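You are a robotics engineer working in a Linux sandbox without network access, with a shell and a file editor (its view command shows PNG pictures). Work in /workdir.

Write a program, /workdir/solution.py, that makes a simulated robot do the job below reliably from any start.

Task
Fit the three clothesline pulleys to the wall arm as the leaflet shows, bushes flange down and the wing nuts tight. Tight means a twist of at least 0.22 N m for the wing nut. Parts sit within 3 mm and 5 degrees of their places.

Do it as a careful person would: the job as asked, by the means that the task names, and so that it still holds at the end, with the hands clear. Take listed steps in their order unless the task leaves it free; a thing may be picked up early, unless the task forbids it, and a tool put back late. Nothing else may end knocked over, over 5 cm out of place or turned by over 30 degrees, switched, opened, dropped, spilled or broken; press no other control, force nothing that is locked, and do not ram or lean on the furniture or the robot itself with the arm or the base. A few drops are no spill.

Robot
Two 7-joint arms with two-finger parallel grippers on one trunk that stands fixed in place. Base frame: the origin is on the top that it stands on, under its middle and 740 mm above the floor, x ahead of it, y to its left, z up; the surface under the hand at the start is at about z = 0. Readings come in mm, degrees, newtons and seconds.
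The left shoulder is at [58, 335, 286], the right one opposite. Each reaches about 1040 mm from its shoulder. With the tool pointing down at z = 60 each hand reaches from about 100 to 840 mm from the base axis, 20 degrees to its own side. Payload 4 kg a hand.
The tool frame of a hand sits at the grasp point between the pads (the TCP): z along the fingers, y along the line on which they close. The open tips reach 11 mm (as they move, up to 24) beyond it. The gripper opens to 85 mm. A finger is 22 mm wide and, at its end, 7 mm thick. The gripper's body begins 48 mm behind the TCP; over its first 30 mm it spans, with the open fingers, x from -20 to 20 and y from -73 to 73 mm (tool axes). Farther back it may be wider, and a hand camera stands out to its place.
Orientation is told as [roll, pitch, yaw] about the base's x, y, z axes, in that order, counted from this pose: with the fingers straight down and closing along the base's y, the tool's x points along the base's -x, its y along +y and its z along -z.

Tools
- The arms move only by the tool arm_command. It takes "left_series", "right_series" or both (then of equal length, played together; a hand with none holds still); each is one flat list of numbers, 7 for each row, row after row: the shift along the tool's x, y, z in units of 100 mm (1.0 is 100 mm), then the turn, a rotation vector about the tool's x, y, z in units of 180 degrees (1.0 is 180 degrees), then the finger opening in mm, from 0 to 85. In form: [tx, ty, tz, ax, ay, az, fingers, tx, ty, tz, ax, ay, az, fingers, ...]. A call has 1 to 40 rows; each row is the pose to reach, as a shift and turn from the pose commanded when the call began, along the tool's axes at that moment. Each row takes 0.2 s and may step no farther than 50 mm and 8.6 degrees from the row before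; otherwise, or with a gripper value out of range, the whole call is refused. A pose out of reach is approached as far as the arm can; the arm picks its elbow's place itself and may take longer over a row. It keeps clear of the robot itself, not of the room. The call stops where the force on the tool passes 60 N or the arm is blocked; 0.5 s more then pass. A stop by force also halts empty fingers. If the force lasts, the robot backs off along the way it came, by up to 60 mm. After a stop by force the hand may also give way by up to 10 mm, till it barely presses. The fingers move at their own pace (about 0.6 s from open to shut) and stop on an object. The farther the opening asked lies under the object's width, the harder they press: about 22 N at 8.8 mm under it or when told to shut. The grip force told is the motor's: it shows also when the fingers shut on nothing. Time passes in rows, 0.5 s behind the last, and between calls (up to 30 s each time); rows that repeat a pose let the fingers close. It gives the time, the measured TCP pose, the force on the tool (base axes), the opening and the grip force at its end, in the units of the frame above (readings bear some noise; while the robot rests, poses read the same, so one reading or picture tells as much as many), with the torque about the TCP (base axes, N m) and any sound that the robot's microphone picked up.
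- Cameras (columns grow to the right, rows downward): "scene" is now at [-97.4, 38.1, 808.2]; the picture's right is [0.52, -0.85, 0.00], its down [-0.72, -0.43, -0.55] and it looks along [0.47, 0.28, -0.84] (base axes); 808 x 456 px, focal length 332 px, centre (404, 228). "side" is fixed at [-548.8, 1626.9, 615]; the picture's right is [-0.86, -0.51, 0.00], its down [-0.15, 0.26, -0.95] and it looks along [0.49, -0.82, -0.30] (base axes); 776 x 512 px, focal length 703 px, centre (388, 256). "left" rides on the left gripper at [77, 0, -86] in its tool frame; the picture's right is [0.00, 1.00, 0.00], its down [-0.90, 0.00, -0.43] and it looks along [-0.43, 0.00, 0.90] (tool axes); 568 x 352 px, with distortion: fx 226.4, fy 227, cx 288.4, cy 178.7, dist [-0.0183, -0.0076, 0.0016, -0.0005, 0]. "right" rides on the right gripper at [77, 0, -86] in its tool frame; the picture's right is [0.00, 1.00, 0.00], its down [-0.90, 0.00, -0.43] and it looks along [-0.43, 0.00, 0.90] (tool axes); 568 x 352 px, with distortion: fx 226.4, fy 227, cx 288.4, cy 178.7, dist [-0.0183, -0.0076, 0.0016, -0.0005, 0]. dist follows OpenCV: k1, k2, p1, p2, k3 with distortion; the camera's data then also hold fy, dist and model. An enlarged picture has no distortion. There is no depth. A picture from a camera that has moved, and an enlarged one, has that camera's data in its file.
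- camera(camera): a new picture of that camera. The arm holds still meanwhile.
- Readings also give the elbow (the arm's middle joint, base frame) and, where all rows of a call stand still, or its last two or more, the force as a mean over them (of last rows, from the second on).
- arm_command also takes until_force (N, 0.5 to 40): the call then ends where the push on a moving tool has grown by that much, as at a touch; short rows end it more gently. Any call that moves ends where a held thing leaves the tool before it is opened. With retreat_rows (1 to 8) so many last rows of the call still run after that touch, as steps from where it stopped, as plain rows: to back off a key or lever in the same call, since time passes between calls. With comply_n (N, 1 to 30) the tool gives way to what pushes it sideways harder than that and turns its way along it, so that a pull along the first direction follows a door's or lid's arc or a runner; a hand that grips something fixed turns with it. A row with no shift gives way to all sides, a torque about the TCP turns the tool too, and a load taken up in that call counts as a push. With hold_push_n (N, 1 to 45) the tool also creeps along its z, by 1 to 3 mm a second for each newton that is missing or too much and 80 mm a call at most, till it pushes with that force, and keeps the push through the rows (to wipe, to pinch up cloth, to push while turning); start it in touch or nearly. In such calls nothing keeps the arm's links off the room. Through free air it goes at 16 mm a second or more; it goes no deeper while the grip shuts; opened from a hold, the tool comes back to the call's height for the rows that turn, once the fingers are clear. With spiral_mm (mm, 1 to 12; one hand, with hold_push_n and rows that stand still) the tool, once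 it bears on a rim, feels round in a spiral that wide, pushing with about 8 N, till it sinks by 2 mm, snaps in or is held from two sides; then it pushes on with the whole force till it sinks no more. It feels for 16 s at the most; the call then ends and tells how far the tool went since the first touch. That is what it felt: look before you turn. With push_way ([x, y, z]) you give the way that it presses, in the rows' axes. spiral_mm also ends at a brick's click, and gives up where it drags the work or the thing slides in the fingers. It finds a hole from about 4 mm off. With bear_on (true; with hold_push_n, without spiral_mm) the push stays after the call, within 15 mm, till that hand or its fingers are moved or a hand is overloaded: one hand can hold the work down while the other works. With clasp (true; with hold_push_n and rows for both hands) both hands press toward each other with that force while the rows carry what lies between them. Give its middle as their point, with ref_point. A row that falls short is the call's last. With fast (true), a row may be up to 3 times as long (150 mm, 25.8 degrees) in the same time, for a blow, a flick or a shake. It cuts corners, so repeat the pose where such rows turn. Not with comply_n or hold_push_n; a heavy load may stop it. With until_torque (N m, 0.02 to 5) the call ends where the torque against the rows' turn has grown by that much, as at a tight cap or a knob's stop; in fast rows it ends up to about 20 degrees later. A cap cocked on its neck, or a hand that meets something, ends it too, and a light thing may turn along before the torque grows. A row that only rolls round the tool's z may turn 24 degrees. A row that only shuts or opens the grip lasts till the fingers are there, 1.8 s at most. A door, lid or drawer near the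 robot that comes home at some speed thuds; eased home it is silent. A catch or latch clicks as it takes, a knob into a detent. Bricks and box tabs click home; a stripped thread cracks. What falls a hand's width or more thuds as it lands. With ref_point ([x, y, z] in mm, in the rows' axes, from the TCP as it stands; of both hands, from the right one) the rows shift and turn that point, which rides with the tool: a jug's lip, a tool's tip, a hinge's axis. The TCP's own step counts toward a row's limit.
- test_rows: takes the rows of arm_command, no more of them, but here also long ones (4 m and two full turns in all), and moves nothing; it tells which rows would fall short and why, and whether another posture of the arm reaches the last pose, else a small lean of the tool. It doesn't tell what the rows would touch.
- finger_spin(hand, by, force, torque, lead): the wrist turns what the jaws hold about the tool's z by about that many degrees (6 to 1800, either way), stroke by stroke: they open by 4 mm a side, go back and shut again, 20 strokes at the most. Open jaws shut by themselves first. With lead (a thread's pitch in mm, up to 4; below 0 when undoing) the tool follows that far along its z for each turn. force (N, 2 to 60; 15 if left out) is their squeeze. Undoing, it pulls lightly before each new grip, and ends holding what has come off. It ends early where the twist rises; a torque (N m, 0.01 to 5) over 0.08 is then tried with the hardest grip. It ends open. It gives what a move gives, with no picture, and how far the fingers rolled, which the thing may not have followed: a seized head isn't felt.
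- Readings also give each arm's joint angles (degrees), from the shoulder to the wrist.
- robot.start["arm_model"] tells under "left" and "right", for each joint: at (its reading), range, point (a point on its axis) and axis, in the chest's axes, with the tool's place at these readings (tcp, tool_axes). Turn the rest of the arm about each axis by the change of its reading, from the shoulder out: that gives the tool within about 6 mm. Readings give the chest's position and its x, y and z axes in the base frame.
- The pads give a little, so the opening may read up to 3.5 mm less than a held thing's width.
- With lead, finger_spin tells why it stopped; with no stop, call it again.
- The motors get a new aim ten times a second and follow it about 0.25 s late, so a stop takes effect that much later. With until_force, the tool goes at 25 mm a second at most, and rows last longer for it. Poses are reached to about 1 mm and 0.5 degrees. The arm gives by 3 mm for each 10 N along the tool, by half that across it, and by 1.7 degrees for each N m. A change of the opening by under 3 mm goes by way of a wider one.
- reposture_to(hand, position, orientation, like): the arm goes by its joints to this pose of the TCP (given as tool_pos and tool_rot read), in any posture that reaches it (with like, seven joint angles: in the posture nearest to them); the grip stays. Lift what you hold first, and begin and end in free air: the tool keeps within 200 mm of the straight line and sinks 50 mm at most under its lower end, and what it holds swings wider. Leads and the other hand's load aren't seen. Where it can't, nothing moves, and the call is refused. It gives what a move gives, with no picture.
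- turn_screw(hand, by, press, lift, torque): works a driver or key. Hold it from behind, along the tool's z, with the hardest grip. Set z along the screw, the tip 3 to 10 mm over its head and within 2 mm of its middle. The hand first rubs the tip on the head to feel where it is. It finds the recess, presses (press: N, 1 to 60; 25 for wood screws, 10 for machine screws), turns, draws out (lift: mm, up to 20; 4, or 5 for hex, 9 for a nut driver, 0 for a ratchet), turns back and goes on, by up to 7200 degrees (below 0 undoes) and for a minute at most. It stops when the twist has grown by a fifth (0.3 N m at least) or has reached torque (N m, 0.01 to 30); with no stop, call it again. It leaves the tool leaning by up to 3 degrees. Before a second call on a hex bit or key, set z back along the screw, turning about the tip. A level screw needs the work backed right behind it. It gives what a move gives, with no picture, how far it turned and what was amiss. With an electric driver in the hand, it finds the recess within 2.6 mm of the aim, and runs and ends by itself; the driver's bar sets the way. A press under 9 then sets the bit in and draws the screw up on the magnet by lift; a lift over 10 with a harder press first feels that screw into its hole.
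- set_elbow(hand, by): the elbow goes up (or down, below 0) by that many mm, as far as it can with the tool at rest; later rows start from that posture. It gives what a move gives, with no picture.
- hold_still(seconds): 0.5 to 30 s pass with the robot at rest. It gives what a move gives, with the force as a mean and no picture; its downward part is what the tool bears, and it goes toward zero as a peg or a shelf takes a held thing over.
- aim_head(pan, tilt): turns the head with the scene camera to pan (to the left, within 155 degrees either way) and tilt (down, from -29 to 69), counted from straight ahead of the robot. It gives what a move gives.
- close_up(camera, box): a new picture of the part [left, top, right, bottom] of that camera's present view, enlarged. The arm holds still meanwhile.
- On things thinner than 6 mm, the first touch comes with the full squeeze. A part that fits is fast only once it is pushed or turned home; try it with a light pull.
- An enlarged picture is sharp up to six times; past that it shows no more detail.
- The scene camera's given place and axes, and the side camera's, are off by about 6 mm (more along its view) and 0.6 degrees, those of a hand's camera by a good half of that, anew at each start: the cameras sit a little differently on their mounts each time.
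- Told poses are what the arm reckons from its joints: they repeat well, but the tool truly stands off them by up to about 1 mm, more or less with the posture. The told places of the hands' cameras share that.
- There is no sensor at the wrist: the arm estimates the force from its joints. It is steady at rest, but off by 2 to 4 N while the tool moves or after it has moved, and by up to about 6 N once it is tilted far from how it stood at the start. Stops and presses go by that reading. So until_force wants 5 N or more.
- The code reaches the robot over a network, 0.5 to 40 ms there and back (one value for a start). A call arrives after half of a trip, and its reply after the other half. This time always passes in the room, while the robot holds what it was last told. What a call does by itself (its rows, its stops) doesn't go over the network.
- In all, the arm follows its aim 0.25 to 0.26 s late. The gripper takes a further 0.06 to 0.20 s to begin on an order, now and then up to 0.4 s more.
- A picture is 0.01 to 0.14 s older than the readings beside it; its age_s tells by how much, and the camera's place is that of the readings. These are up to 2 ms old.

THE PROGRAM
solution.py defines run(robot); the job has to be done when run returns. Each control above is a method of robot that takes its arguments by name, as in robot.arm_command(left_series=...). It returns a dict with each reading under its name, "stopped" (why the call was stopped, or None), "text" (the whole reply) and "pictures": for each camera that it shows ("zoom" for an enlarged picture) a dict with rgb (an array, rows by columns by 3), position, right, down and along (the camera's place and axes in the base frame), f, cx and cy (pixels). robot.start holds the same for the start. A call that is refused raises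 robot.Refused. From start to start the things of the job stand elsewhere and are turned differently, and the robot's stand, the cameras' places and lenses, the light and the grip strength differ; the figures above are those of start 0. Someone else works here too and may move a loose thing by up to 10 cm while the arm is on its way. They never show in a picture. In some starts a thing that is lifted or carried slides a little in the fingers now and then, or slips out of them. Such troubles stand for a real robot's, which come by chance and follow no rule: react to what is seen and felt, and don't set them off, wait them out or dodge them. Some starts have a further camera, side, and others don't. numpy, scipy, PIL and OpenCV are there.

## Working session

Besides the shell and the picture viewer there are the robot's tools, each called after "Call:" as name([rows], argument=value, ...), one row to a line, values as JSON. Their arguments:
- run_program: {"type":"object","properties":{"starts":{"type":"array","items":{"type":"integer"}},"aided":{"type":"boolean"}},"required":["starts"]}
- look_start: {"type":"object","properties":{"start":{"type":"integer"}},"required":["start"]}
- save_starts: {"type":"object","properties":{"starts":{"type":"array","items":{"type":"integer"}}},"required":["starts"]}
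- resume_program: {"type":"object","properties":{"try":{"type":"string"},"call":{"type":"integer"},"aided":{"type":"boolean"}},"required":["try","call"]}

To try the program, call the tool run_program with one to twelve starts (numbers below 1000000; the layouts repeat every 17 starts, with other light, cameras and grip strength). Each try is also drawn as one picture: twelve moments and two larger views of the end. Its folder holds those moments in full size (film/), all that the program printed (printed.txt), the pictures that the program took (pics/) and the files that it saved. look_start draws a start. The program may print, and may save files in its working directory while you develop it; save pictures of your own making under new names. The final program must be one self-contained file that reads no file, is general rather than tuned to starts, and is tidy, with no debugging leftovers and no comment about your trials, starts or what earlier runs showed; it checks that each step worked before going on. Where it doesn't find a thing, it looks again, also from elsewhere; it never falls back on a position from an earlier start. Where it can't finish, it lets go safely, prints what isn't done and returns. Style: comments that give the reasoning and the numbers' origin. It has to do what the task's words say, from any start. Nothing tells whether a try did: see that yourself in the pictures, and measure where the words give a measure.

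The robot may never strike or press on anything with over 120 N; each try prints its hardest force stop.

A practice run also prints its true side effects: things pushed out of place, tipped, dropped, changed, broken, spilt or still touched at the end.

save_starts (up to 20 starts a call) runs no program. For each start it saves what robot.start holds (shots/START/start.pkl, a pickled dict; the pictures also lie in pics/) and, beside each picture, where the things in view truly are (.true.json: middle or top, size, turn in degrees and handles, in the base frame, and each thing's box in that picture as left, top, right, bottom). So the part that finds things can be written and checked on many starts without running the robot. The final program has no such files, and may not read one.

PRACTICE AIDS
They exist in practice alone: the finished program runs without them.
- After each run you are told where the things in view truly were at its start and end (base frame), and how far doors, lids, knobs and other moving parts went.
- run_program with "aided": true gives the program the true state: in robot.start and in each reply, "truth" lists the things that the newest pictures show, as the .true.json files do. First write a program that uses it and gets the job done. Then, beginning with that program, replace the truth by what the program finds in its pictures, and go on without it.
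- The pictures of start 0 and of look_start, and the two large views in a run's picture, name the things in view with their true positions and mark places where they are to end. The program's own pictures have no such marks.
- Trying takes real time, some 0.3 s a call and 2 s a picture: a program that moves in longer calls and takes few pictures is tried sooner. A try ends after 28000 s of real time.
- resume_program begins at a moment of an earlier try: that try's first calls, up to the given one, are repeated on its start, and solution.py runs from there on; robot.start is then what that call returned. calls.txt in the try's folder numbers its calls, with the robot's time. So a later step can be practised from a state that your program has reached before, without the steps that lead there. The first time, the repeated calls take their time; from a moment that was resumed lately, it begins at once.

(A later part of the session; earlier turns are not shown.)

```bash
cd /workdir; cat src/70*.py src/75*.py
```

```text
# ---------------------------------------------------------------------------
# Choosing postures, and getting the arms there without touching anything.
# ---------------------------------------------------------------------------

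HOVER_Z = CLUTTER_Z + 14  # the lowest point of a hand and its load before and after each descent
JOINT_SPEED = 20.0        # degrees a second, in reposture_to
IMPOSSIBLE = 1e4          # the cost of what cannot be done
SWIVELS = (0, -30, 30)    # the elbow stays up unless it is in the way there
ROOM_GAP, ARM_GAP = 8.0, 20.0  # the least that is kept from what stands fixed, and from the other arm

# A checked way to work somewhere: the tool's pose there, the pose and joints from which it
# comes down, the balls that the arm passes through, and its drawbacks, counted as seconds.
Stance = namedtuple("Stance", "arm pose hover joints balls cost")


def hover_over(pose, carried):
    lowest = (apply(pose, carried[:, :3])[:, 2] - carried[:, 3]).min()
    return shifted(pose, Z * (HOVER_Z - lowest))


def descent(pose, carried, set_back=0.0):
    """The route straight down to a pose. Its hover may be set back from the camera's side."""
    above = hover_over(pose, carried)
    heights = np.linspace(0, above[2, 3] - pose[2, 3], 5)
    return [shifted(above, -set_back * np.cross(pose[:3, 1], -Z))] + [shifted(pose, z * Z) for z in heights]


def airy_joints(hand, bearings, radii, heights, rolls):
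    """Postures high over the table, with the elbow up and the fingers down."""
    cases = np.array(list(itertools.product(bearings, radii, heights, rolls)))
    poses = [upright(*SHOULDERS[hand][:2], height, bearing) @ frame(radius * X, turn(180 * Z) @ FINGERS_DOWN)
             for bearing, radius, height, _ in cases]
    joints = joints_for(hand, np.array(poses))
    joints[:, 6] = cases[:, 3]
    return joints[in_range(joints)]


def seconds(start, end):
    return np.abs(end - start).max(-1) / JOINT_SPEED


def alike(first, second):
    return first.arm is second.arm and np.abs(first.joints - second.joints).max() < 22


def cheapest(stances):
    return min((stance.cost for stance in stances), default=IMPOSSIBLE)


class Mover:
    def __init__(self, world, arms):
        self.world, self.arms = world, arms
        self.last = None    # the stance last gone to
        self.shunned = []   # stances at which, or on the way to which, something went wrong
        self.random = np.random.default_rng(0)

    def other(self, arm):
        return self.arms[1 - self.arms.index(arm)]

    def room_gaps(self, arm, balls):
        """For each posture's balls, how far they keep from all that is tall and stands fixed."""
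        # The other arm's shoulder stays where it is, however that arm makes room.
        other = self.other(arm).hand
        fixed = np.vstack([MAST_BALLS, pedestal_balls(other), [*SHOULDERS[other] + 20 * Z, 54 + ARM_GAP]])
        own = ball_gaps(balls[..., LINK_BALLS:, :], pedestal_balls(arm.hand)).min(-1)
        balls = balls[..., 2:, :]  # nor can its own shoulder keep farther off
        return np.minimum(np.minimum(gaps(balls, self.world.room_solids()), ball_gaps(balls, fixed)).min(-1), own)

    def stances(self, arm, routes, opening, clutter, load=None):
        """Checks routes. Each holds a hover pose, the working pose and others that are passed.

        The last joint cannot reach a span of 70 degrees, so poses that are turned by 60 at the
        most from one to the next prove that it can turn through them all.
        """
        routes, found = np.array(routes), []
        carried, hand = carried_balls(opening, load), slice(LINK_BALLS, LINK_BALLS + len(hand_balls(opening)))
        for swivel in SWIVELS:
            joints = joints_for(arm.hand, routes.reshape(-1, 4, 4), swivel).reshape(len(routes), -1, 7)
            usable = np.flatnonzero(in_range(joints).all(1))
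            if not usable.size or any(stance.cost < 3 for stance in found):
                continue
            balls = arm_balls(arm.hand, *arm_at(arm.hand, joints[usable].reshape(-1, 7)), carried)
            over_table = (balls[:, hand, 2] - balls[:, hand, 3]).reshape(len(usable), -1).min(1)
            near = gaps(balls[:, hand], clutter).reshape(len(usable), -1).min(1)
            room = self.room_gaps(arm, balls).reshape(len(usable), -1).min(1)
            costs = np.maximum(12 - near, 0) + np.maximum(40 - room, 0) / 5 + abs(swivel) / 10
            for k in np.flatnonzero((over_table > 0) & (near > 1.5) & (room > ROOM_GAP)):
                hover, pose = routes[usable[k], :2]
                passed = balls.reshape(len(usable), -1, 4)[k]
                found.append(self.rated(Stance(arm, pose, hover, joints[usable[k], 0], passed, costs[k])))
        return found

    def airy_stances(self, arm, radii, rolls):
        joints = airy_joints(arm.hand, range(-150, 180, 25), radii, (220, 380), rolls)
        elbows, poses = arm_at(arm.hand, joints)
        balls = arm_balls(arm.hand, elbows, poses, arm.carried_balls())
        room = self.room_gaps(arm, balls)
        return [self.rated(Stance(arm, poses[k], poses[k], joints[k], balls[k], max(40 - room[k], 0) / 2))
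                for k in np.flatnonzero(room > ROOM_GAP)]

    def switch_cost(self, arm):
        """The arm that worked last mostly has to make room for the other."""
        return 7.0 if self.last and self.last.arm is not arm else 0.0

    def rated(self, stance):
        return stance._replace(cost=stance.cost + 15 * sum(alike(stance, old) for old in self.shunned))

    def effort(self, stance):
        return stance.cost + seconds(stance.arm.joints(), stance.joints) + self.switch_cost(stance.arm)

    def shun_last(self):
        if self.last:
            self.shunned.append(self.last)

    def spare_room(self, arm, joints, others, offsets=0.0):
        """For each posture, how much more than needed it keeps from room, other balls and clutter."""
        balls = arm_balls(arm.hand, *arm_at(arm.hand, joints), arm.carried_balls()) + offsets
        return np.array([self.room_gaps(arm, balls) - ROOM_GAP, ball_gaps(balls, others).min(1) - ARM_GAP,
                         (balls[..., 2] - balls[..., 3]).min(1) - CLUTTER_Z - 3])

    def route(self, stance, others, patience=0):
        """The quickest row of postures to the stance that avoids these balls; None if there is none.

        It passes through raised and airy postures and, with patience, through random ones near those.
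        """
        arm, postures = stance.arm, [stance.arm.joints(), stance.joints]
        between = []
        for joints, pose in zip(postures, (arm.pose(), stance.hover)):
            raised = np.array([shifted(pose, Z * rise) for rise in (60, 180)])
            bearings = heading(pose[:3, 3] - SHOULDERS[arm.hand]) + span(20, 20)
            between += [*(joints_for(arm.hand, raised, swivel) for swivel in SWIVELS),
                        airy_joints(arm.hand, bearings, (280, 450), (220, 380), [np.clip(joints[6], -140, 140)])]
        between = np.vstack(between)
        between = np.vstack([between, self.random.normal(self.random.choice([*postures, *between], 150 * patience), 15)])
        between = between[in_range(between) & (self.spare_room(arm, between, others) >= 0).all(0)]
        postures = np.vstack([postures, between[:120]])
        model_error = np.r_[arm.pose()[:3, 3] - arm_at(arm.hand, postures[:1])[1][0, :3, 3], 0]

        @lru_cache(None)
        def is_free(first, second):
            # In reposture_to all joints turn evenly; 2.5 degrees are 35 mm at full reach.
            change = postures[second] - postures[first]
            share = np.linspace(0, 1, 4 + int(np.abs(change).max() / 2.5))[:, None]
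            joints = postures[first] + change * share
            spare = self.spare_room(arm, joints, others, (1 - share[:, None]) * model_error * (first == 0))
            # An arm that stands too near to something may leave, but come no nearer.
            allowed = np.minimum(spare[:, :1] - 2, 0) if first == 0 else 0
            # reposture_to refuses a way on which the tool sinks by 50 mm.
            heights = arm_at(arm.hand, joints)[1][:, 2, 3]
            return (spare >= allowed).all() and heights.min() > heights[[0, -1]].min() - 40

        times = 1 + seconds(postures[:, None], postures)
        for _ in range(1500):
            before, way = dijkstra(times, indices=0, return_predecessors=True)[1], [1]
            if before[1] < 0:
                break
            while way[0]:
                way.insert(0, before[way[0]])
            blocked = next((leg for leg in zip(way, way[1:]) if not is_free(*leg)), None)
            if blocked is None:
                return list(postures[way])
            times[blocked] = times[blocked[::-1]] = np.inf
        return None

    def run_route(self, arm, postures):
        for start, end in zip(postures, postures[1:]):
            # reposture_to refuses wide arcs: one of 75 degrees stays within its 200 mm.
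            count = 1 + int(np.abs(end - start)[:6].max() / 75)
            for joints in np.linspace(start, end, count + 1)[1:]:
                arm.reposture(arm_at(arm.hand, joints[None])[1][0], joints)

    def rise(self, arm):
        hover = hover_over(arm.aim, arm.carried_balls())
        if hover[2, 3] > arm.aim[2, 3] + 6:
            arm.move(hover, stride=12.0)

    def make_room(self, arm, stance):
        """Takes the arm well away from the other's stance; returns the other's route there, or None."""
        def drawback(parked):
            gap = ball_gaps(stance.balls, parked.balls)
            return self.effort(parked) - np.minimum(gap, 250).mean() / 20 - min(gap.min(), 100) / 5

        parkings = sorted((parked for parked in self.airy_stances(arm, (280, 400), [0])
                           if ball_gaps(stance.balls, parked.balls).min() > ARM_GAP), key=drawback)
        for patience in (0, 2):
            if self.route(stance, pedestal_balls(arm.hand), patience):
                for parked in parkings[:4] if patience else parkings:
                    away = self.route(parked, stance.arm.balls(), patience)
                    way = away and self.route(stance, parked.balls, patience)
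                    if way:
                        self.run_route(arm, away)
                        return way
        return None

    def travel(self, stances, drawback=None):
        """Goes to the hover of the best stance to which there is a way, and returns that stance."""
        for arm in self.arms:
            self.rise(arm)
        stances = sorted(stances, key=drawback or self.effort)
        for _ in range(5):
            if not stances:
                break
            self.last = stance = stances[0]
            other = self.other(stance.arm)
            wide_berth = other.balls() + (0, 0, 0, 2 * ARM_GAP)
            way = ball_gaps(stance.balls, wide_berth).min() > ARM_GAP and self.route(stance, wide_berth)
            way = way or self.make_room(other, stance)
            if way:
                self.run_route(stance.arm, way)
                return stance
            self.shun_last()
            stances = [rest for rest in stances if not alike(rest, stance)]
        raise Trouble("no posture with a free way to it reaches the place")

    def approach(self, stances, look):
        """Goes to one of stances() and looks, and again if that shows things to be elsewhere."""
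        found = stances()
        for _ in range(4):
            there = self.travel(found)
            look(there.arm)
            found = stances()
            # From this near, the hand can go on without a planned route.
            near = [stance for stance in found if alike(stance, there) and apart(stance.hover, there.hover) < 25]
            if near and min(map(self.effort, near)) < min(map(self.effort, found)) + 5:
                return min(near, key=self.effort)
        raise Trouble("the place is not where it is seen from afar")
# ---------------------------------------------------------------------------
# Finding things in pictures. The table is blue, and nothing on it is.
# ---------------------------------------------------------------------------

LEAFLET_OUTLINE = np.array([(0, -1, 0), (0, -1, 0) + LEAFLET_TOP / LEAFLET_HALF_WIDTH,
                            (0, 1, 0) + LEAFLET_TOP / LEAFLET_HALF_WIDTH, (0, 1, 0)]) * LEAFLET_HALF_WIDTH
DECK_OUTLINE = np.array([(-180, -27, DECK_Z), (140, -27, DECK_Z), (140, 27, DECK_Z), (-180, 27, DECK_Z)])
LESS_BLUE = 0.18   # grey is about twice this much less blue than the table
GOOD_FIT = 0.45    # the support of a right model is 0.55 to 0.9, that of a wrong one about 0.3
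ON_TABLE = (9, 9, 0.5, 0.2, 0.2, 5)  # the leeway of what stands on the table: it may shift and turn


def blueness(levels):
    return levels @ (-1, -1, 2)


def find_table(views):
    """The table's pose: the rectangle of its size that holds the most blue, as seen from above."""
    cell, half = 20, 1500
    x, y = np.meshgrid(span(half, cell), span(half, cell))
    ground = np.dstack([x, y, 0 * x])
    blue = np.array([view.sample(blueness(view.levels()), ground) for view in views])
    # What lies right before the robot is mostly table, and what lies far off is not.
    near = np.nanpercentile(blue[:, length(ground - 250 * X) < 350], 70)
    far = np.nanmedian(blue[:, length(ground) > 1100])
    votes = np.sign(np.nansum(np.sign(blue - (0.45 * near + 0.55 * far)), 0)).astype(np.float32)
    found = []
    for yaw in span(90, 1.5):
        pixels = (ground @ turn(yaw * Z).T)[..., :2].astype(np.float32) / cell + half / cell
        shares = cv2.blur(cv2.remap(votes, pixels, None, cv2.INTER_LINEAR), [2 * side // cell + 1 for side in TABLE_HALF])
        found.append((shares.max(), upright(0, 0, 0, yaw) @ frame(ground.reshape(-1, 3)[shares.argmax()])))
    share, table = max(found, key=lambda entry: entry[0])
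    # The robot stands near the free edge, so the wall is on the far side of the middle.
    return share, table if table[:3, 3] @ table[:3, 0] > 0 else table @ upright(0, 0, 0, 180)


def find_leaflet(view, about, shifts, turns, band):
    yaws = heading(about[:3, 0]) + span(turns, 5)
    return find_outline(view, view.levels().mean(2), LEAFLET_OUTLINE, 0.3, yaws, apply(about, grid(band, *shifts)), band)


def find_deck(view, about, shifts):
    places = apply(about, grid(12, *shifts))
    return find_outline(view, -blueness(view.levels()), DECK_OUTLINE, 0.15, span(90, 4), places, 12)


def foreground(view, table):
    """Which pixels are not the table's, and each pixel's levels over the table's."""
    rows, columns = np.indices(view.blocked.shape)
    ground = apply(inverse(table), view.on_level(np.dstack([columns, rows]), 0))
    on_table = np.all(np.abs(ground[..., :2]) < TABLE_HALF, -1) & (view.blocked == 0)
    levels = view.levels()
    if on_table.any():
        levels = levels - np.median(levels[on_table], 0)
    return blueness(levels) < -LESS_BLUE, levels


def find_blobs(view, mask, table):
    """The unblocked patches of the mask that could be parts, as (place, pixels), largest first."""
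    mask = cv2.morphologyEx(np.uint8(mask & (view.blocked == 0)), cv2.MORPH_CLOSE, np.ones((3, 3)))
    count, labels, stats, middles = cv2.connectedComponentsWithStats(mask)
    places = view.on_level(middles[1:], 10)
    areas = stats[1:, cv2.CC_STAT_AREA] / view.pixels_per_mm(places) ** 2
    on_table = np.all(np.abs(apply(inverse(table), places)[:, :2]) < np.add(TABLE_HALF, HEAD_ERROR), 1)
    # A nut shows about 300 square mm, a guard up to 3500.
    fitting = np.flatnonzero((areas > 100) & (areas < 9000) & on_table & (view.pixels_per_mm(places) > 0.3))
    return [(places[k], labels == k + 1) for k in fitting[np.argsort(-areas[fitting])]]


def kinds_by_colour(levels):
    """Bushes are orange and guards green; sheaves and nuts have no colour of their own."""
    redness = np.median(levels @ (1, -1, 0))
    return [GUARDS] if redness < -0.1 else [BUSHES] if redness > 0.42 else [SHEAVES, NUTS]


def identify(view, place, kinds, screens):
    """The part of one of these kinds that stands near the place, or None."""
    found = [(*locate(view, kind.shape, upright(*place[:2]), (16 * X, 16 * Y), ON_TABLE, kind.period / 2 * Z, screens), kind)
             for kind in kinds]
    support, pose, kind = max(found, key=lambda entry: entry[0])
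    if support < GOOD_FIT:
        return None
    return Part(kind, upright(*pose[:2, 3], 0, heading(pose[:3, 0]) if kind.period else 0))
```

```bash
cd /workdir; cat src/80*.py
```

```text
# ---------------------------------------------------------------------------
# Looking: keeps the world's record true to what the cameras show.
# ---------------------------------------------------------------------------


class Survey:
    def __init__(self, link, world, mover):
        self.link, self.world, self.mover = link, world, mover
        self.head = link.readings["head pan, tilt"]
        self.cells = grid(25, (TABLE_HALF[0] - 25) * X, (TABLE_HALF[1] - 25) * Y)  # in the table's frame
        self.unseen = np.ones(len(self.cells), bool)

    def block_robot(self, sight, stance=None):
        """Blocks the robot as it stands, or as it would with one arm at the stance."""
        balls = [np.vstack([stance.balls, pedestal_balls(arm.hand)]) if stance and stance.arm is arm else arm.balls()
                 for arm in self.mover.arms]
        sight.block_balls(np.vstack([MAST_BALLS, *balls]))
        return sight

    def block_furniture(self, sight):
        for box in self.world.leaflet_solids(self.world.doubt):
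            sight.block(points_in(box))
        for box in self.world.wall_arm_solids():
            sight.block(points_in(box, HAND_ERROR / 2))
        return sight

    def head_view(self, pan):
        self.link.call("aim_head", pan=float(self.head[0] + pan), tilt=float(self.head[1]))
        rows, columns = self.link.robot.start["pictures"]["scene"]["rgb"].shape[:2]
        reply = self.link.call("close_up", camera="scene", box=[0, 0, columns, rows])
        return self.block_robot(View(reply["pictures"]["zoom"]))

    def find_room(self):
        """Finds table, leaflet and wall arm roughly, with the head."""
        for arm in self.mover.arms:  # above the leaflet, wherever it stands
            arm.move(shifted(arm.aim, Z * max(LEAFLET_TOP[2] + 110 - arm.aim[2, 3], 0)), stride=30.0)
        views = [self.head_view(pan) for pan in (-50, 50, 0)]
        share, table = find_table(views)
        whole = (TABLE_HALF[0] * X, TABLE_HALF[1] * Y)
        for view in reversed(views):
            leaflet_score, leaflet = find_leaflet(view, table, whole, 45, 16)
            view.block(apply(leaflet, LEAFLET_OUTLINE))
            deck_score, deck = find_deck(view, table, whole)
            if share > 0.25 and min(leaflet_score, deck_score) > 0.5:
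                self.world.table, self.world.leaflet, self.world.wall_arm = table, leaflet, deck
                return
        self.head = (self.head[0] + 20, self.head[1] - 4)
        raise Trouble("table, leaflet and wall arm are not all seen")

    def go_to_see(self, worth):
        """Takes a hand to the high posture whose sight is worth most for its time; returns that arm."""
        stances = [stance for arm in self.mover.arms
                   for stance in self.mover.airy_stances(arm, (280, 430, 580), (-120, -60, 0, 60, 120))]
        values = [worth(self.block_robot(stance.arm.camera.sight(stance.pose), stance))
                  / (40 + self.mover.effort(stance)) for stance in stances]
        if max(values, default=0) <= 0:
            return None
        stance = stances[np.argmax(values)]
        self.mover.travel(stance)
        return stance.arm

    def overview(self, points):
        """A hand's picture that shows as many of these points as may be."""
        arm = self.go_to_see(lambda sight: (sight.sees(points, 25).mean() ** 2
                                            * min(sight.pixels_per_mm(points).min(), 0.45)))
        if arm is None:
            raise Trouble("no hand can get a view of the work")
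        return self.block_robot(arm.camera.whole())

    def measure_leaflet(self):
        outline = apply(self.world.leaflet, LEAFLET_OUTLINE)
        view = self.overview(np.vstack([np.linspace(a, b, 5) for a, b in zip(outline, np.roll(outline, 1, 0))]))
        score, leaflet = find_leaflet(view, self.world.leaflet, (60 * X, 60 * Y), 5, 12)
        if score < 0.5:
            raise Trouble("the leaflet is not seen well")
        self.world.leaflet, self.world.doubt = leaflet, HAND_ERROR

    def measure_wall_arm(self):
        """Finds the wall arm from above. It may have been moved by 100 mm since it was last seen."""
        world = self.world
        view = self.overview(apply(world.wall_arm, grid(50, 200 * X, 50 * Y) - 20 * X))
        view.block(apply(world.leaflet, LEAFLET_OUTLINE))
        score, deck = find_deck(view, world.wall_arm, (160 * X, 130 * Y))
        # The deck is the same both ways round; the wall plate tells its ends apart.
        support, pose = max((locate(view, WALL_ARM, deck @ way, (10 * X, 10 * Y), (9, 9, 0.5, 0.1, 0.1, 2))
                             for way in (np.eye(4), upright(-40, 0, 0, 180))), key=lambda entry: entry[0])
        if score < 0.5 or support < GOOD_FIT:
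            raise Trouble("the wall arm is not seen well")
        world.wall_arm, world.wall_arm_sure = levelled(pose), True

    def covered(self, sight):
        """The cells of the table on which a part would show well."""
        points = apply(self.world.table, self.cells) + 10 * Z
        return sight.sees(points, 14) & (sight.pixels_per_mm(points) > 0.4)

    def scan(self, arm):
        """Brings the record of loose parts up to date with this hand's view."""
        world = self.world
        view = self.block_furniture(self.block_robot(arm.camera.whole()))
        self.unseen &= ~self.covered(view)
        mask, levels = foreground(view, world.table)
        for part in list(world.loose):
            if view.sees(part.middle(), part.kind.radius()) and view.pixels_per_mm(part.middle()) > 0.4:
                pixels = view.project(points_in(part.solid())).round().astype(int).clip(0, view.size - 1)
                if mask[pixels[:, 1], pixels[:, 0]].mean() < 0.1:
                    world.loose.remove(part)
                    self.forget(part.middle(), 130)
                    self.unseen &= ~self.covered(view)
        for part in world.loose:
            view.block(points_in(part.solid(), 4))
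        for _ in range(20):
            blobs = find_blobs(view, mask, world.table)
            if not blobs:
                break
            place, pixels = blobs[0]
            part = identify(self.block_robot(arm.camera.around(place, 55)), place, kinds_by_colour(levels[pixels]), ())
            if part:
                world.loose = [old for old in world.loose if apart(old.pose, part.pose) > 24] + [part]
                view.block(points_in(part.solid(), 4))
            if not part or (pixels & (view.blocked == 0)).sum() > 0.8 * pixels.sum():
                view.blocked[pixels] = 1

    def forget(self, point, radius):
        self.unseen |= length((apply(self.world.table, self.cells) - point)[:, :2]) < radius

    def search(self, kind):
        """Looks over the table until enough parts of the kind are known, or all of it is seen."""
        while len(self.world.of_kind(kind)) < len(self.world.lacking(kind)):
            before = self.unseen.sum()
            arm = self.go_to_see(lambda sight: (self.covered(self.block_furniture(sight)) & self.unseen).sum())
            if arm:
                self.scan(arm)
            if self.unseen.sum() >= before:
                self.unseen[:] = True
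                if not self.world.of_kind(kind):
                    raise Trouble(f"no {kind.name} is to be seen")
                return

    def calibrate(self, arm):
        """Finds where the hand's camera truly sits, from one part seen from three sides."""
        hand = hand_balls(arm.opening())
        for part in sorted(self.world.loose, key=lambda part: apart(part.pose, arm.pose())):
            routes = [[hover_over(part.pose @ upright(0, 0, 0, yaw + more) @ frame(axes=FINGERS_DOWN), hand)
                       for more in (0, 0, 45, 90, 135, 180)] for yaw in range(0, 360, 30)]
            stances = self.mover.stances(arm, routes, arm.opening(), [])
            if stances:
                break
        else:
            raise Trouble(f"the {arm.hand} hand has no part to adjust its camera on")
        self.mover.travel(min(stances, key=self.mover.effort))
        sightings = []
        for angle in (0, 90, 90):
            if angle:
                arm.roll(-angle)
            view = arm.camera.around(part.middle(), part.kind.radius() + 22)
            support, pose = locate(view, part.kind.shape, part.pose, (16 * X, 16 * Y), (9, 9, 9, 0.3, 0.3, 5),
                                   8 * Z * bool(part.kind.period), [arm.finger_screen()])
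            if support < GOOD_FIT:
                self.world.loose.remove(part)
                self.forget(part.middle(), 130)
                raise Trouble(f"the {part.kind.name} is no longer there")
            sightings.append((view.told, apply(inverse(view.pose), pose[:3, 3])))

        def misses(guess):
            # Over so small a range of distances, a turn of the camera acts as a shift does.
            place = np.r_[guess[3:], 0]
            return np.concatenate([apply(told, guess[:3] + seen) - place for told, seen in sightings])

        fit = least_squares(misses, np.r_[0, 0, 0, part.pose[:2, 3]])
        if length(fit.fun.reshape(-1, 3)[:, :2]).max() > 1.2:
            raise Trouble("the three views of a part do not agree")
        arm.camera.mounting, arm.camera.calibrated = frame(fit.x[:3]), True

    def screens(self, arm, index):
        """What may hide something on this stud."""
        return [arm.finger_screen()] + [part.screen() for part in self.world.stack(index) + ([arm.held()] if arm.load else [])]

    def refit_wall_arm(self, arm, index):
        """From above a stud: takes the wall arm's turn from its edges, its place from that stud."""
        world = self.world
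        view = self.block_robot(arm.camera.whole())
        for part in itertools.chain(*map(world.stack, range(3))):
            view.block(points_in(part.solid(), 2))
        support, pose = locate(view, WALL_ARM, world.stud(1), (8 * X, 8 * Y), (3, 3, 0.3, 0.1, 0.1, 2))
        if support > GOOD_FIT:
            world.wall_arm = upright(*pose[:2, 3], 0, heading(pose[:3, 0]))
            stud = world.stud(index)
            view = arm.camera.around(apply(stud, 42 * Z), 24)
            support, pose = locate(view, STUD, stud, (6 * X, 6 * Y), (9, 9, 0.1, 0.1, 0.1, 0.1), screens=self.screens(arm, index))
        if support < GOOD_FIT:
            world.wall_arm_sure = False
            raise Trouble("the wall arm is not where it was")
        world.wall_arm = shifted(world.wall_arm, (pose - stud)[:3, 3] * (1, 1, 0))

    def refit_load(self, arm):
        """Measures how the part sits in the fingers. It can slide and tip only between the pads."""
        part, axes, screens = arm.held(), arm.pose()[:3, :3], [arm.finger_screen()]
        view = arm.camera.around(part.middle(), part.kind.radius() + 12)
        x, y, z = axes.T
        firm = locate(view, part.kind.shape, part.pose, (4 * x, 1 * y), (3, 1, 0.1, 0.2, 0.2, 2), screens=screens, axes=axes)
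        slid = locate(view, part.kind.shape, part.pose, (8 * x, 1 * y, 8 * z), (3, 1, 3, 1, 6, 2), 24 * y, screens, axes)
        support, pose = slid if slid[0] > firm[0] + 0.05 else firm
        if support < GOOD_FIT:
            raise Trouble(f"the {part.kind.name} does not sit as it should in the fingers")
        arm.load = Part(part.kind, inverse(arm.pose()) @ pose)

    def refit_on_stud(self, arm, index, part, turns=0.0, height_leeway=0.3):
        """The part (with its pose in the stud's frame) as it is seen there, or None if it is not."""
        stud, kind = self.world.stud(index), part.kind
        pose = stud @ part.pose
        view = arm.camera.around(apply(pose, Z * kind.height / 2), kind.radius() + 12)
        screens = [arm.finger_screen(), (STUD, stud)]
        screens += [other.screen() for other in self.world.stack(index) if other.kind is not kind]
        support, pose = locate(view, kind.shape, pose, (5 * X, 5 * Y), (3, 3, height_leeway, 0.5, 0.5, 5), turns * Z, screens)
        if support < GOOD_FIT or apart(pose, stud) > 3:
            return None
        return Part(kind, inverse(stud) @ pose)
```

```bash
cd /workdir; cat src/90*.py
```

```text
# ---------------------------------------------------------------------------
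# The job.
# ---------------------------------------------------------------------------

# The hand leans only where it could not reach otherwise. Onto a stud it leans by 25 degrees at most.
LEANS = (0, -5, 5, -10, 10, -17, 17, -25, 25, -33, 33, -40)
RELAY_COST = 30.0    # seconds for putting a part down and taking it anew
IMPOSSIBLE = 1e4
SET_BACK = 45.0      # so far back, a held part does not hide the stud from the hand's camera
HUB_WIDTH = 17.0
PASS_WINGS = 56.0    # the opening at which the fingers go round the 41 mm wings
TWIST = 0.5          # N m: the 0.22 that is asked for, and twice the reading's noise
STROKE = 190.0       # a half turn brings the wings round to where they were; a little more in hand


def lean_cost(lean):
    return 0.04 * lean ** 2


def cheapest(stances):
    return min((stance.cost for stance in stances), default=IMPOSSIBLE)


class Job:
    def __init__(self, robot):
        link = Link(robot)
        self.world = World()
        self.arms = [Arm(link, "left"), Arm(link, "right")]
        self.mover = Mover(self.world, self.arms)
        self.survey = Survey(link, self.world, self.mover)
        self.tight = set()

    # --- Where and how the hands can work ---

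    def pick_stances(self, arm, part, lean):
        kind = part.kind
        opening = kind.width + 20
        routes = [descent(part.pose @ upright(0, 0, 0, yaw) @ kind.grip(lean), hand_balls(opening)) for yaw in kind.yaws()]
        return self.mover.stances(arm, routes, opening, self.world.clutter_solids(but_part=part))

    def table_stances(self, arm, load, place):
        opening = load.kind.width + 14
        carried = carried_balls(opening, load)
        routes = [descent(place @ upright(0, 0, 0, yaw) @ inverse(load.pose), carried) for yaw in load.kind.yaws()]
        return self.mover.stances(arm, routes, opening, self.world.clutter_solids(), load)

    def stud_stances(self, arm, load, index):
        kind = load.kind
        opening, pivot = kind.width + 14, self.world.stud(index)[:3, 3]
        carried, routes = carried_balls(opening, load), []
        for yaw in kind.yaws() if kind is GUARDS else range(0, 360, 15):
            pose = self.world.stud(index, NUT_START_Z if kind is NUTS else kind.seat_z) @ upright(0, 0, 0, yaw) @ inverse(load.pose)
            routes.append(descent(pose, carried, SET_BACK))
            if kind is NUTS:
                routes[-1] += [turned_about(pose, pivot, angle * Z) for angle in (-45, -90)]
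        return self.mover.stances(arm, routes, opening, self.world.clutter_solids(but_stud=index), load)

    def turning_stances(self, arms, index):
        """Stances whose pose is the end of a stroke, and whose hover is above its beginning.

        The pads touch the nut's tapered hub at two points only, so the hand may lean a little
        to any side and still drive it by a plain roll.
        """
        base, found = self.world.stack(index)[-1].pose[:3, 3], []
        for lean in (0, 4, 8, 12):
            routes = []
            for side, yaw in itertools.product(range(0, 360, 45 if lean else 360), range(0, 360, 15)):
                axes = turn(lean * turn(side * Z) @ X) @ turn(yaw * Z) @ FINGERS_DOWN
                tips_z = 3.5 + 13 * np.sin(np.radians(lean))  # clear of the guard, well below the hub's top at 11
                end = frame(base + tips_z * Z - tip_reach(HUB_WIDTH) * axes[:, 2], axes)
                seated = shifted(end, Z * (NUTS.seat_z - base[2]))
                stroke = [seated @ upright(0, 0, 0, -angle) for angle in np.linspace(0, STROKE, 9)]
                routes.append([hover_over(stroke[-1], hand_balls(PASS_WINGS)), end, *stroke])
            clutter = self.world.clutter_solids(but_stud=index)
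            found += [stance._replace(cost=3 * (stance.cost + lean)) for arm in arms
                      for stance in self.mover.stances(arm, routes, PASS_WINGS, clutter)]
            if cheapest(found) < 3 * (lean + 4):
                break
        return found

    def plan(self, kind):
        """Pairs the parts with the studs. Returns one pair: (part, stud, arm and lean that take
        the part, arm and lean that fit it). If the two differ, the part is put down between."""
        parts, studs = self.world.of_kind(kind), self.world.lacking(kind)
        for leans in (LEANS[:1], LEANS):
            ways = [(arm, lean) for arm in self.arms for lean in leans]
            extra = np.array([lean_cost(lean) + self.mover.switch_cost(arm) for arm, lean in ways])
            taking = np.array([[cheapest(self.pick_stances(arm, part, lean)) for arm, lean in ways] for part in parts])
            fitting = np.array([[cheapest(self.stud_stances(arm, Part(kind, inverse(kind.grip(lean))), index))
                                 if abs(lean) <= 25 else IMPOSSIBLE for arm, lean in ways] for index in studs])
            # For each part, stud, way to take and way to fit.
            costs = (taking + extra)[:, None, :, None] + fitting[None, :, None, :] + (1 - np.eye(len(ways))) * (RELAY_COST + extra)
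            best = costs.min((2, 3))
            pairs = list(zip(*linear_sum_assignment(best)))
            if max(best[pair] for pair in pairs) < 10:
                break
        k, m = min(pairs, key=lambda pair: best[pair])
        if best[k, m] >= IMPOSSIBLE:
            raise Trouble(f"no {kind.name} can be brought to a stud")
        take, fit = np.unravel_index(costs[k, m].argmin(), costs.shape[2:])
        return parts[k], studs[m], ways[take], ways[fit]

    # --- Handling parts ---

    def pick(self, arm, part, lean):
        kind, world = part.kind, self.world

        def look(arm):
            nonlocal part
            if part in world.loose:
                world.loose.remove(part)
            self.survey.scan(arm)
            before, part = part, min(world.of_kind(kind), key=lambda other: apart(other.pose, part.pose), default=None)
            if part is None or apart(part.pose, before.pose) > 120:
                self.survey.forget(before.middle(), 130)
                raise Trouble(f"the {kind.name} is no longer there")

        arm.set_fingers(kind.width + 20)
        stance = self.mover.approach(lambda: self.pick_stances(arm, part, lean), look)
        if arm.feel(stance.hover, stance.pose) and arm.pose()[2, 3] > stance.pose[2, 3] + 3:
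            raise Trouble(f"the fingers met something above the {kind.name}")
        arm.set_fingers(0)
        # The pads give, so the opening reads up to 3.5 mm less than the part's width.
        if not -4 < arm.opening() - kind.width < 2.5:
            raise Trouble(f"the fingers did not close on the {kind.name}")
        world.loose.remove(part)
        arm.load = Part(kind, inverse(kind.grip(lean)))
        self.mover.rise(arm)

    def let_go(self, arm):
        arm.load = None
        arm.set_fingers(arm.opening() + 15)
        self.mover.rise(arm)

    def put_down(self, arm, taker=None):
        """Stands the held part on a free spot, from which the taker (arm, lean) can take it well."""
        kind, world = arm.load.kind, self.world
        spots = apply(world.table, grid(40, (TABLE_HALF[0] - 100) * X, (TABLE_HALF[1] - 100) * Y))
        spots = spots[np.argsort(length(spots - arm.pose()[:3, 3]))]
        place = None

        def stances():
            nonlocal place
            balls = np.c_[spots + 15 * Z, np.full(len(spots), kind.radius())]
            free = np.minimum(gaps(balls, world.clutter_solids() + world.room_solids()) - 30, ball_gaps(balls, MAST_BALLS) - 80)
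            for spot, yaw in itertools.product(spots[free > 0], range(0, kind.period or 1, 45)):
                place = upright(*spot, yaw)
                if not taker or cheapest(self.pick_stances(taker[0], Part(kind, place), taker[1])) < 4:
                    found = self.table_stances(arm, arm.load, place)
                    if cheapest(found) < 4:
                        return found
            return []

        def look(arm):
            self.survey.scan(arm)
            self.survey.refit_load(arm)

        stance = self.mover.approach(stances, look)
        arm.feel(stance.hover, shifted(stance.pose, 6 * Z))
        arm.feel(shifted(stance.pose, -1.5 * Z), stride=2.5)
        if arm.held().pose[2, 3] > 5:
            raise Trouble(f"the {kind.name} met something above the table")
        world.loose.append(Part(kind, place))
        self.let_go(arm)

    def mount(self, arm, index):
        """Puts the held part on the stud."""
        kind, world = arm.load.kind, self.world
        rest_z = NUT_START_Z if kind is NUTS else kind.seat_z

        def look(arm):
            self.survey.refit_wall_arm(arm, index)
            self.survey.refit_load(arm)

        for _ in range(3):
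            stance = self.mover.approach(lambda: self.stud_stances(arm, arm.load, index), look)
            entry = shifted(stance.pose, Z * (STUD_TOP_Z + 4 - rest_z))
            arm.move(hover_over(stance.pose, arm.carried_balls()), entry, stride=10.0)
            arm.settle()
            arm.feel(entry, shifted(stance.pose, -1.5 * Z), stride=2.5)
            if arm.held().pose[2, 3] < rest_z + 1.8:
                break
            self.mover.rise(arm)
        else:
            raise Trouble(f"the {kind.name} does not go onto the stud")
        if kind is NUTS:
            arm.swing(world.stud(index)[:3, 3], -90)
        yaw = heading((inverse(world.wall_arm) @ arm.held().pose)[:3, 0])
        self.let_go(arm)
        part = self.survey.refit_on_stud(arm, index, Part(kind, upright(0, 0, rest_z, yaw)), 16 * (kind is NUTS))
        if part is None:
            self.survey.forget(world.stud(index)[:3, 3], 250)
            raise Trouble(f"the {kind.name} has not stayed on the stud")
        world.fitted[index].append(part)

    def fit_one(self, kind):
        self.survey.search(kind)
        part, index, taker, fitter = self.plan(kind)
        arm, lean = taker
        if not arm.camera.calibrated:
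            return self.survey.calibrate(arm)
        self.pick(arm, part, lean)
        if fitter == taker:
            self.mount(arm, index)
        else:
            self.put_down(arm, fitter)

    # --- Tightening ---

    def follow_nut(self, arm, index, turns):
        """Looks where the nut is now. It shows, too, if the wall arm has given way a little."""
        world = self.world
        nut = self.survey.refit_on_stud(arm, index, world.fitted[index][-1], turns, height_leeway=0.5)
        if nut is None:
            world.wall_arm_sure = False
            raise Trouble("the wing nut is not seen on its stud")
        world.wall_arm = world.wall_arm @ frame(nut.pose[:3, 3] * (1, 1, 0))
        world.fitted[index][-1].pose = upright(0, 0, max(nut.pose[2, 3], NUTS.seat_z), heading(nut.pose[:3, 0]))

    def twist(self, arm, stroke):
        """Turns the gripped nut by the stroke at the most; tells whether it has become tight."""
        zero = arm.reading("torque")[2]
        # Pressed down, the light wall arm holds on to the table rather than turn with the nut.
        arm.move(shifted(arm.aim, -4.5 * Z))
        if arm.roll(stroke, until_torque=0.25):
            for _ in range(12):
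                if arm.reading("torque")[2] - zero > TWIST:
                    return True
                arm.roll(3)
        return False

    def tighten(self, index):
        """Runs the nut down by half turns. It is held by its hub with the wings across the
        pads, whose edges then drive the wings; held by its tips it would slip at 0.2 N m."""
        world = self.world
        best = min(self.turning_stances(self.arms, index), key=self.mover.effort, default=None)
        if best is None:
            raise Trouble("no hand can turn the wing nut")
        arm, nut = best.arm, world.fitted[index][-1]
        if not arm.camera.calibrated:
            return self.survey.calibrate(arm)
        arm.set_fingers(PASS_WINGS)
        stance = self.mover.approach(lambda: self.turning_stances([arm], index), lambda _: self.follow_nut(arm, index, 90))
        planned = apply(world.stud(index), nut.pose[:3, 3])

        def before_end(axis):
            return heading(axis) - heading(stance.pose[:3, 1])

        # The nut has about 13 half turns to go.
        for _ in range(22):
            pose = world.stud(index) @ nut.pose
            now = wrapped(before_end(arm.aim[:3, 1]) - 90) + 90
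            if arm.feel(shifted(stance.pose, pose[:3, 3] - planned) @ upright(0, 0, 0, -now)):
                raise Trouble("the fingers met something beside the wing nut")
            # A nut that has lagged a little is pushed into line by the closing pads.
            stroke = min((before_end(pose[:3, 0]) - 35) % 180 + 35, STROKE)
            arm.roll(now - stroke)
            arm.set_fingers(0)
            if self.twist(arm, stroke):
                self.tight.add(index)
                return self.let_go(arm)
            turned = stroke - before_end(arm.aim[:3, 1])
            turned = wrapped(turned - 90) + 90
            nut.pose = upright(0, 0, -PITCH * turned / 360, -turned) @ nut.pose
            arm.set_fingers(PASS_WINGS)
            self.follow_nut(arm, index, 32)
        raise Trouble("the wing nut does not get tight")

    # --- The order of things ---

    def free_hand(self, arm):
        """After a trouble: lets go of what is fixed, puts down what is carried, and comes up."""
        if arm.load and arm.opening() < arm.load.kind.width - 6:
            arm.load = None
            self.survey.unseen[:] = True
        if not arm.load and arm.fingers == 0:
            self.let_go(arm)
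        self.mover.rise(arm)

    def next_step(self):
        """What is to be done next, or None if the job is done."""
        world = self.world
        if world.table is None:
            return self.survey.find_room
        if world.doubt > HAND_ERROR:
            return self.survey.measure_leaflet
        if not world.wall_arm_sure:
            return self.survey.measure_wall_arm
        for arm in self.arms:
            if arm.load:
                return lambda: self.put_down(arm)
        for index in set(range(3)) - set(world.lacking(NUTS)) - self.tight:
            return lambda: self.tighten(index)
        for kind in KINDS:
            if world.lacking(kind):
                return lambda: self.fit_one(kind)
        return None

    def work(self):
        troubles = 0
        while troubles < 25:
            try:
                for arm in self.arms:
                    self.free_hand(arm)
                step = self.next_step()
                if step is None:
                    return
                step()
            except Trouble as trouble:
                print(f"Trying anew: {trouble}.")
                troubles += 1
                self.mover.shun_last()


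def run(robot):
    Job(robot).work()
```

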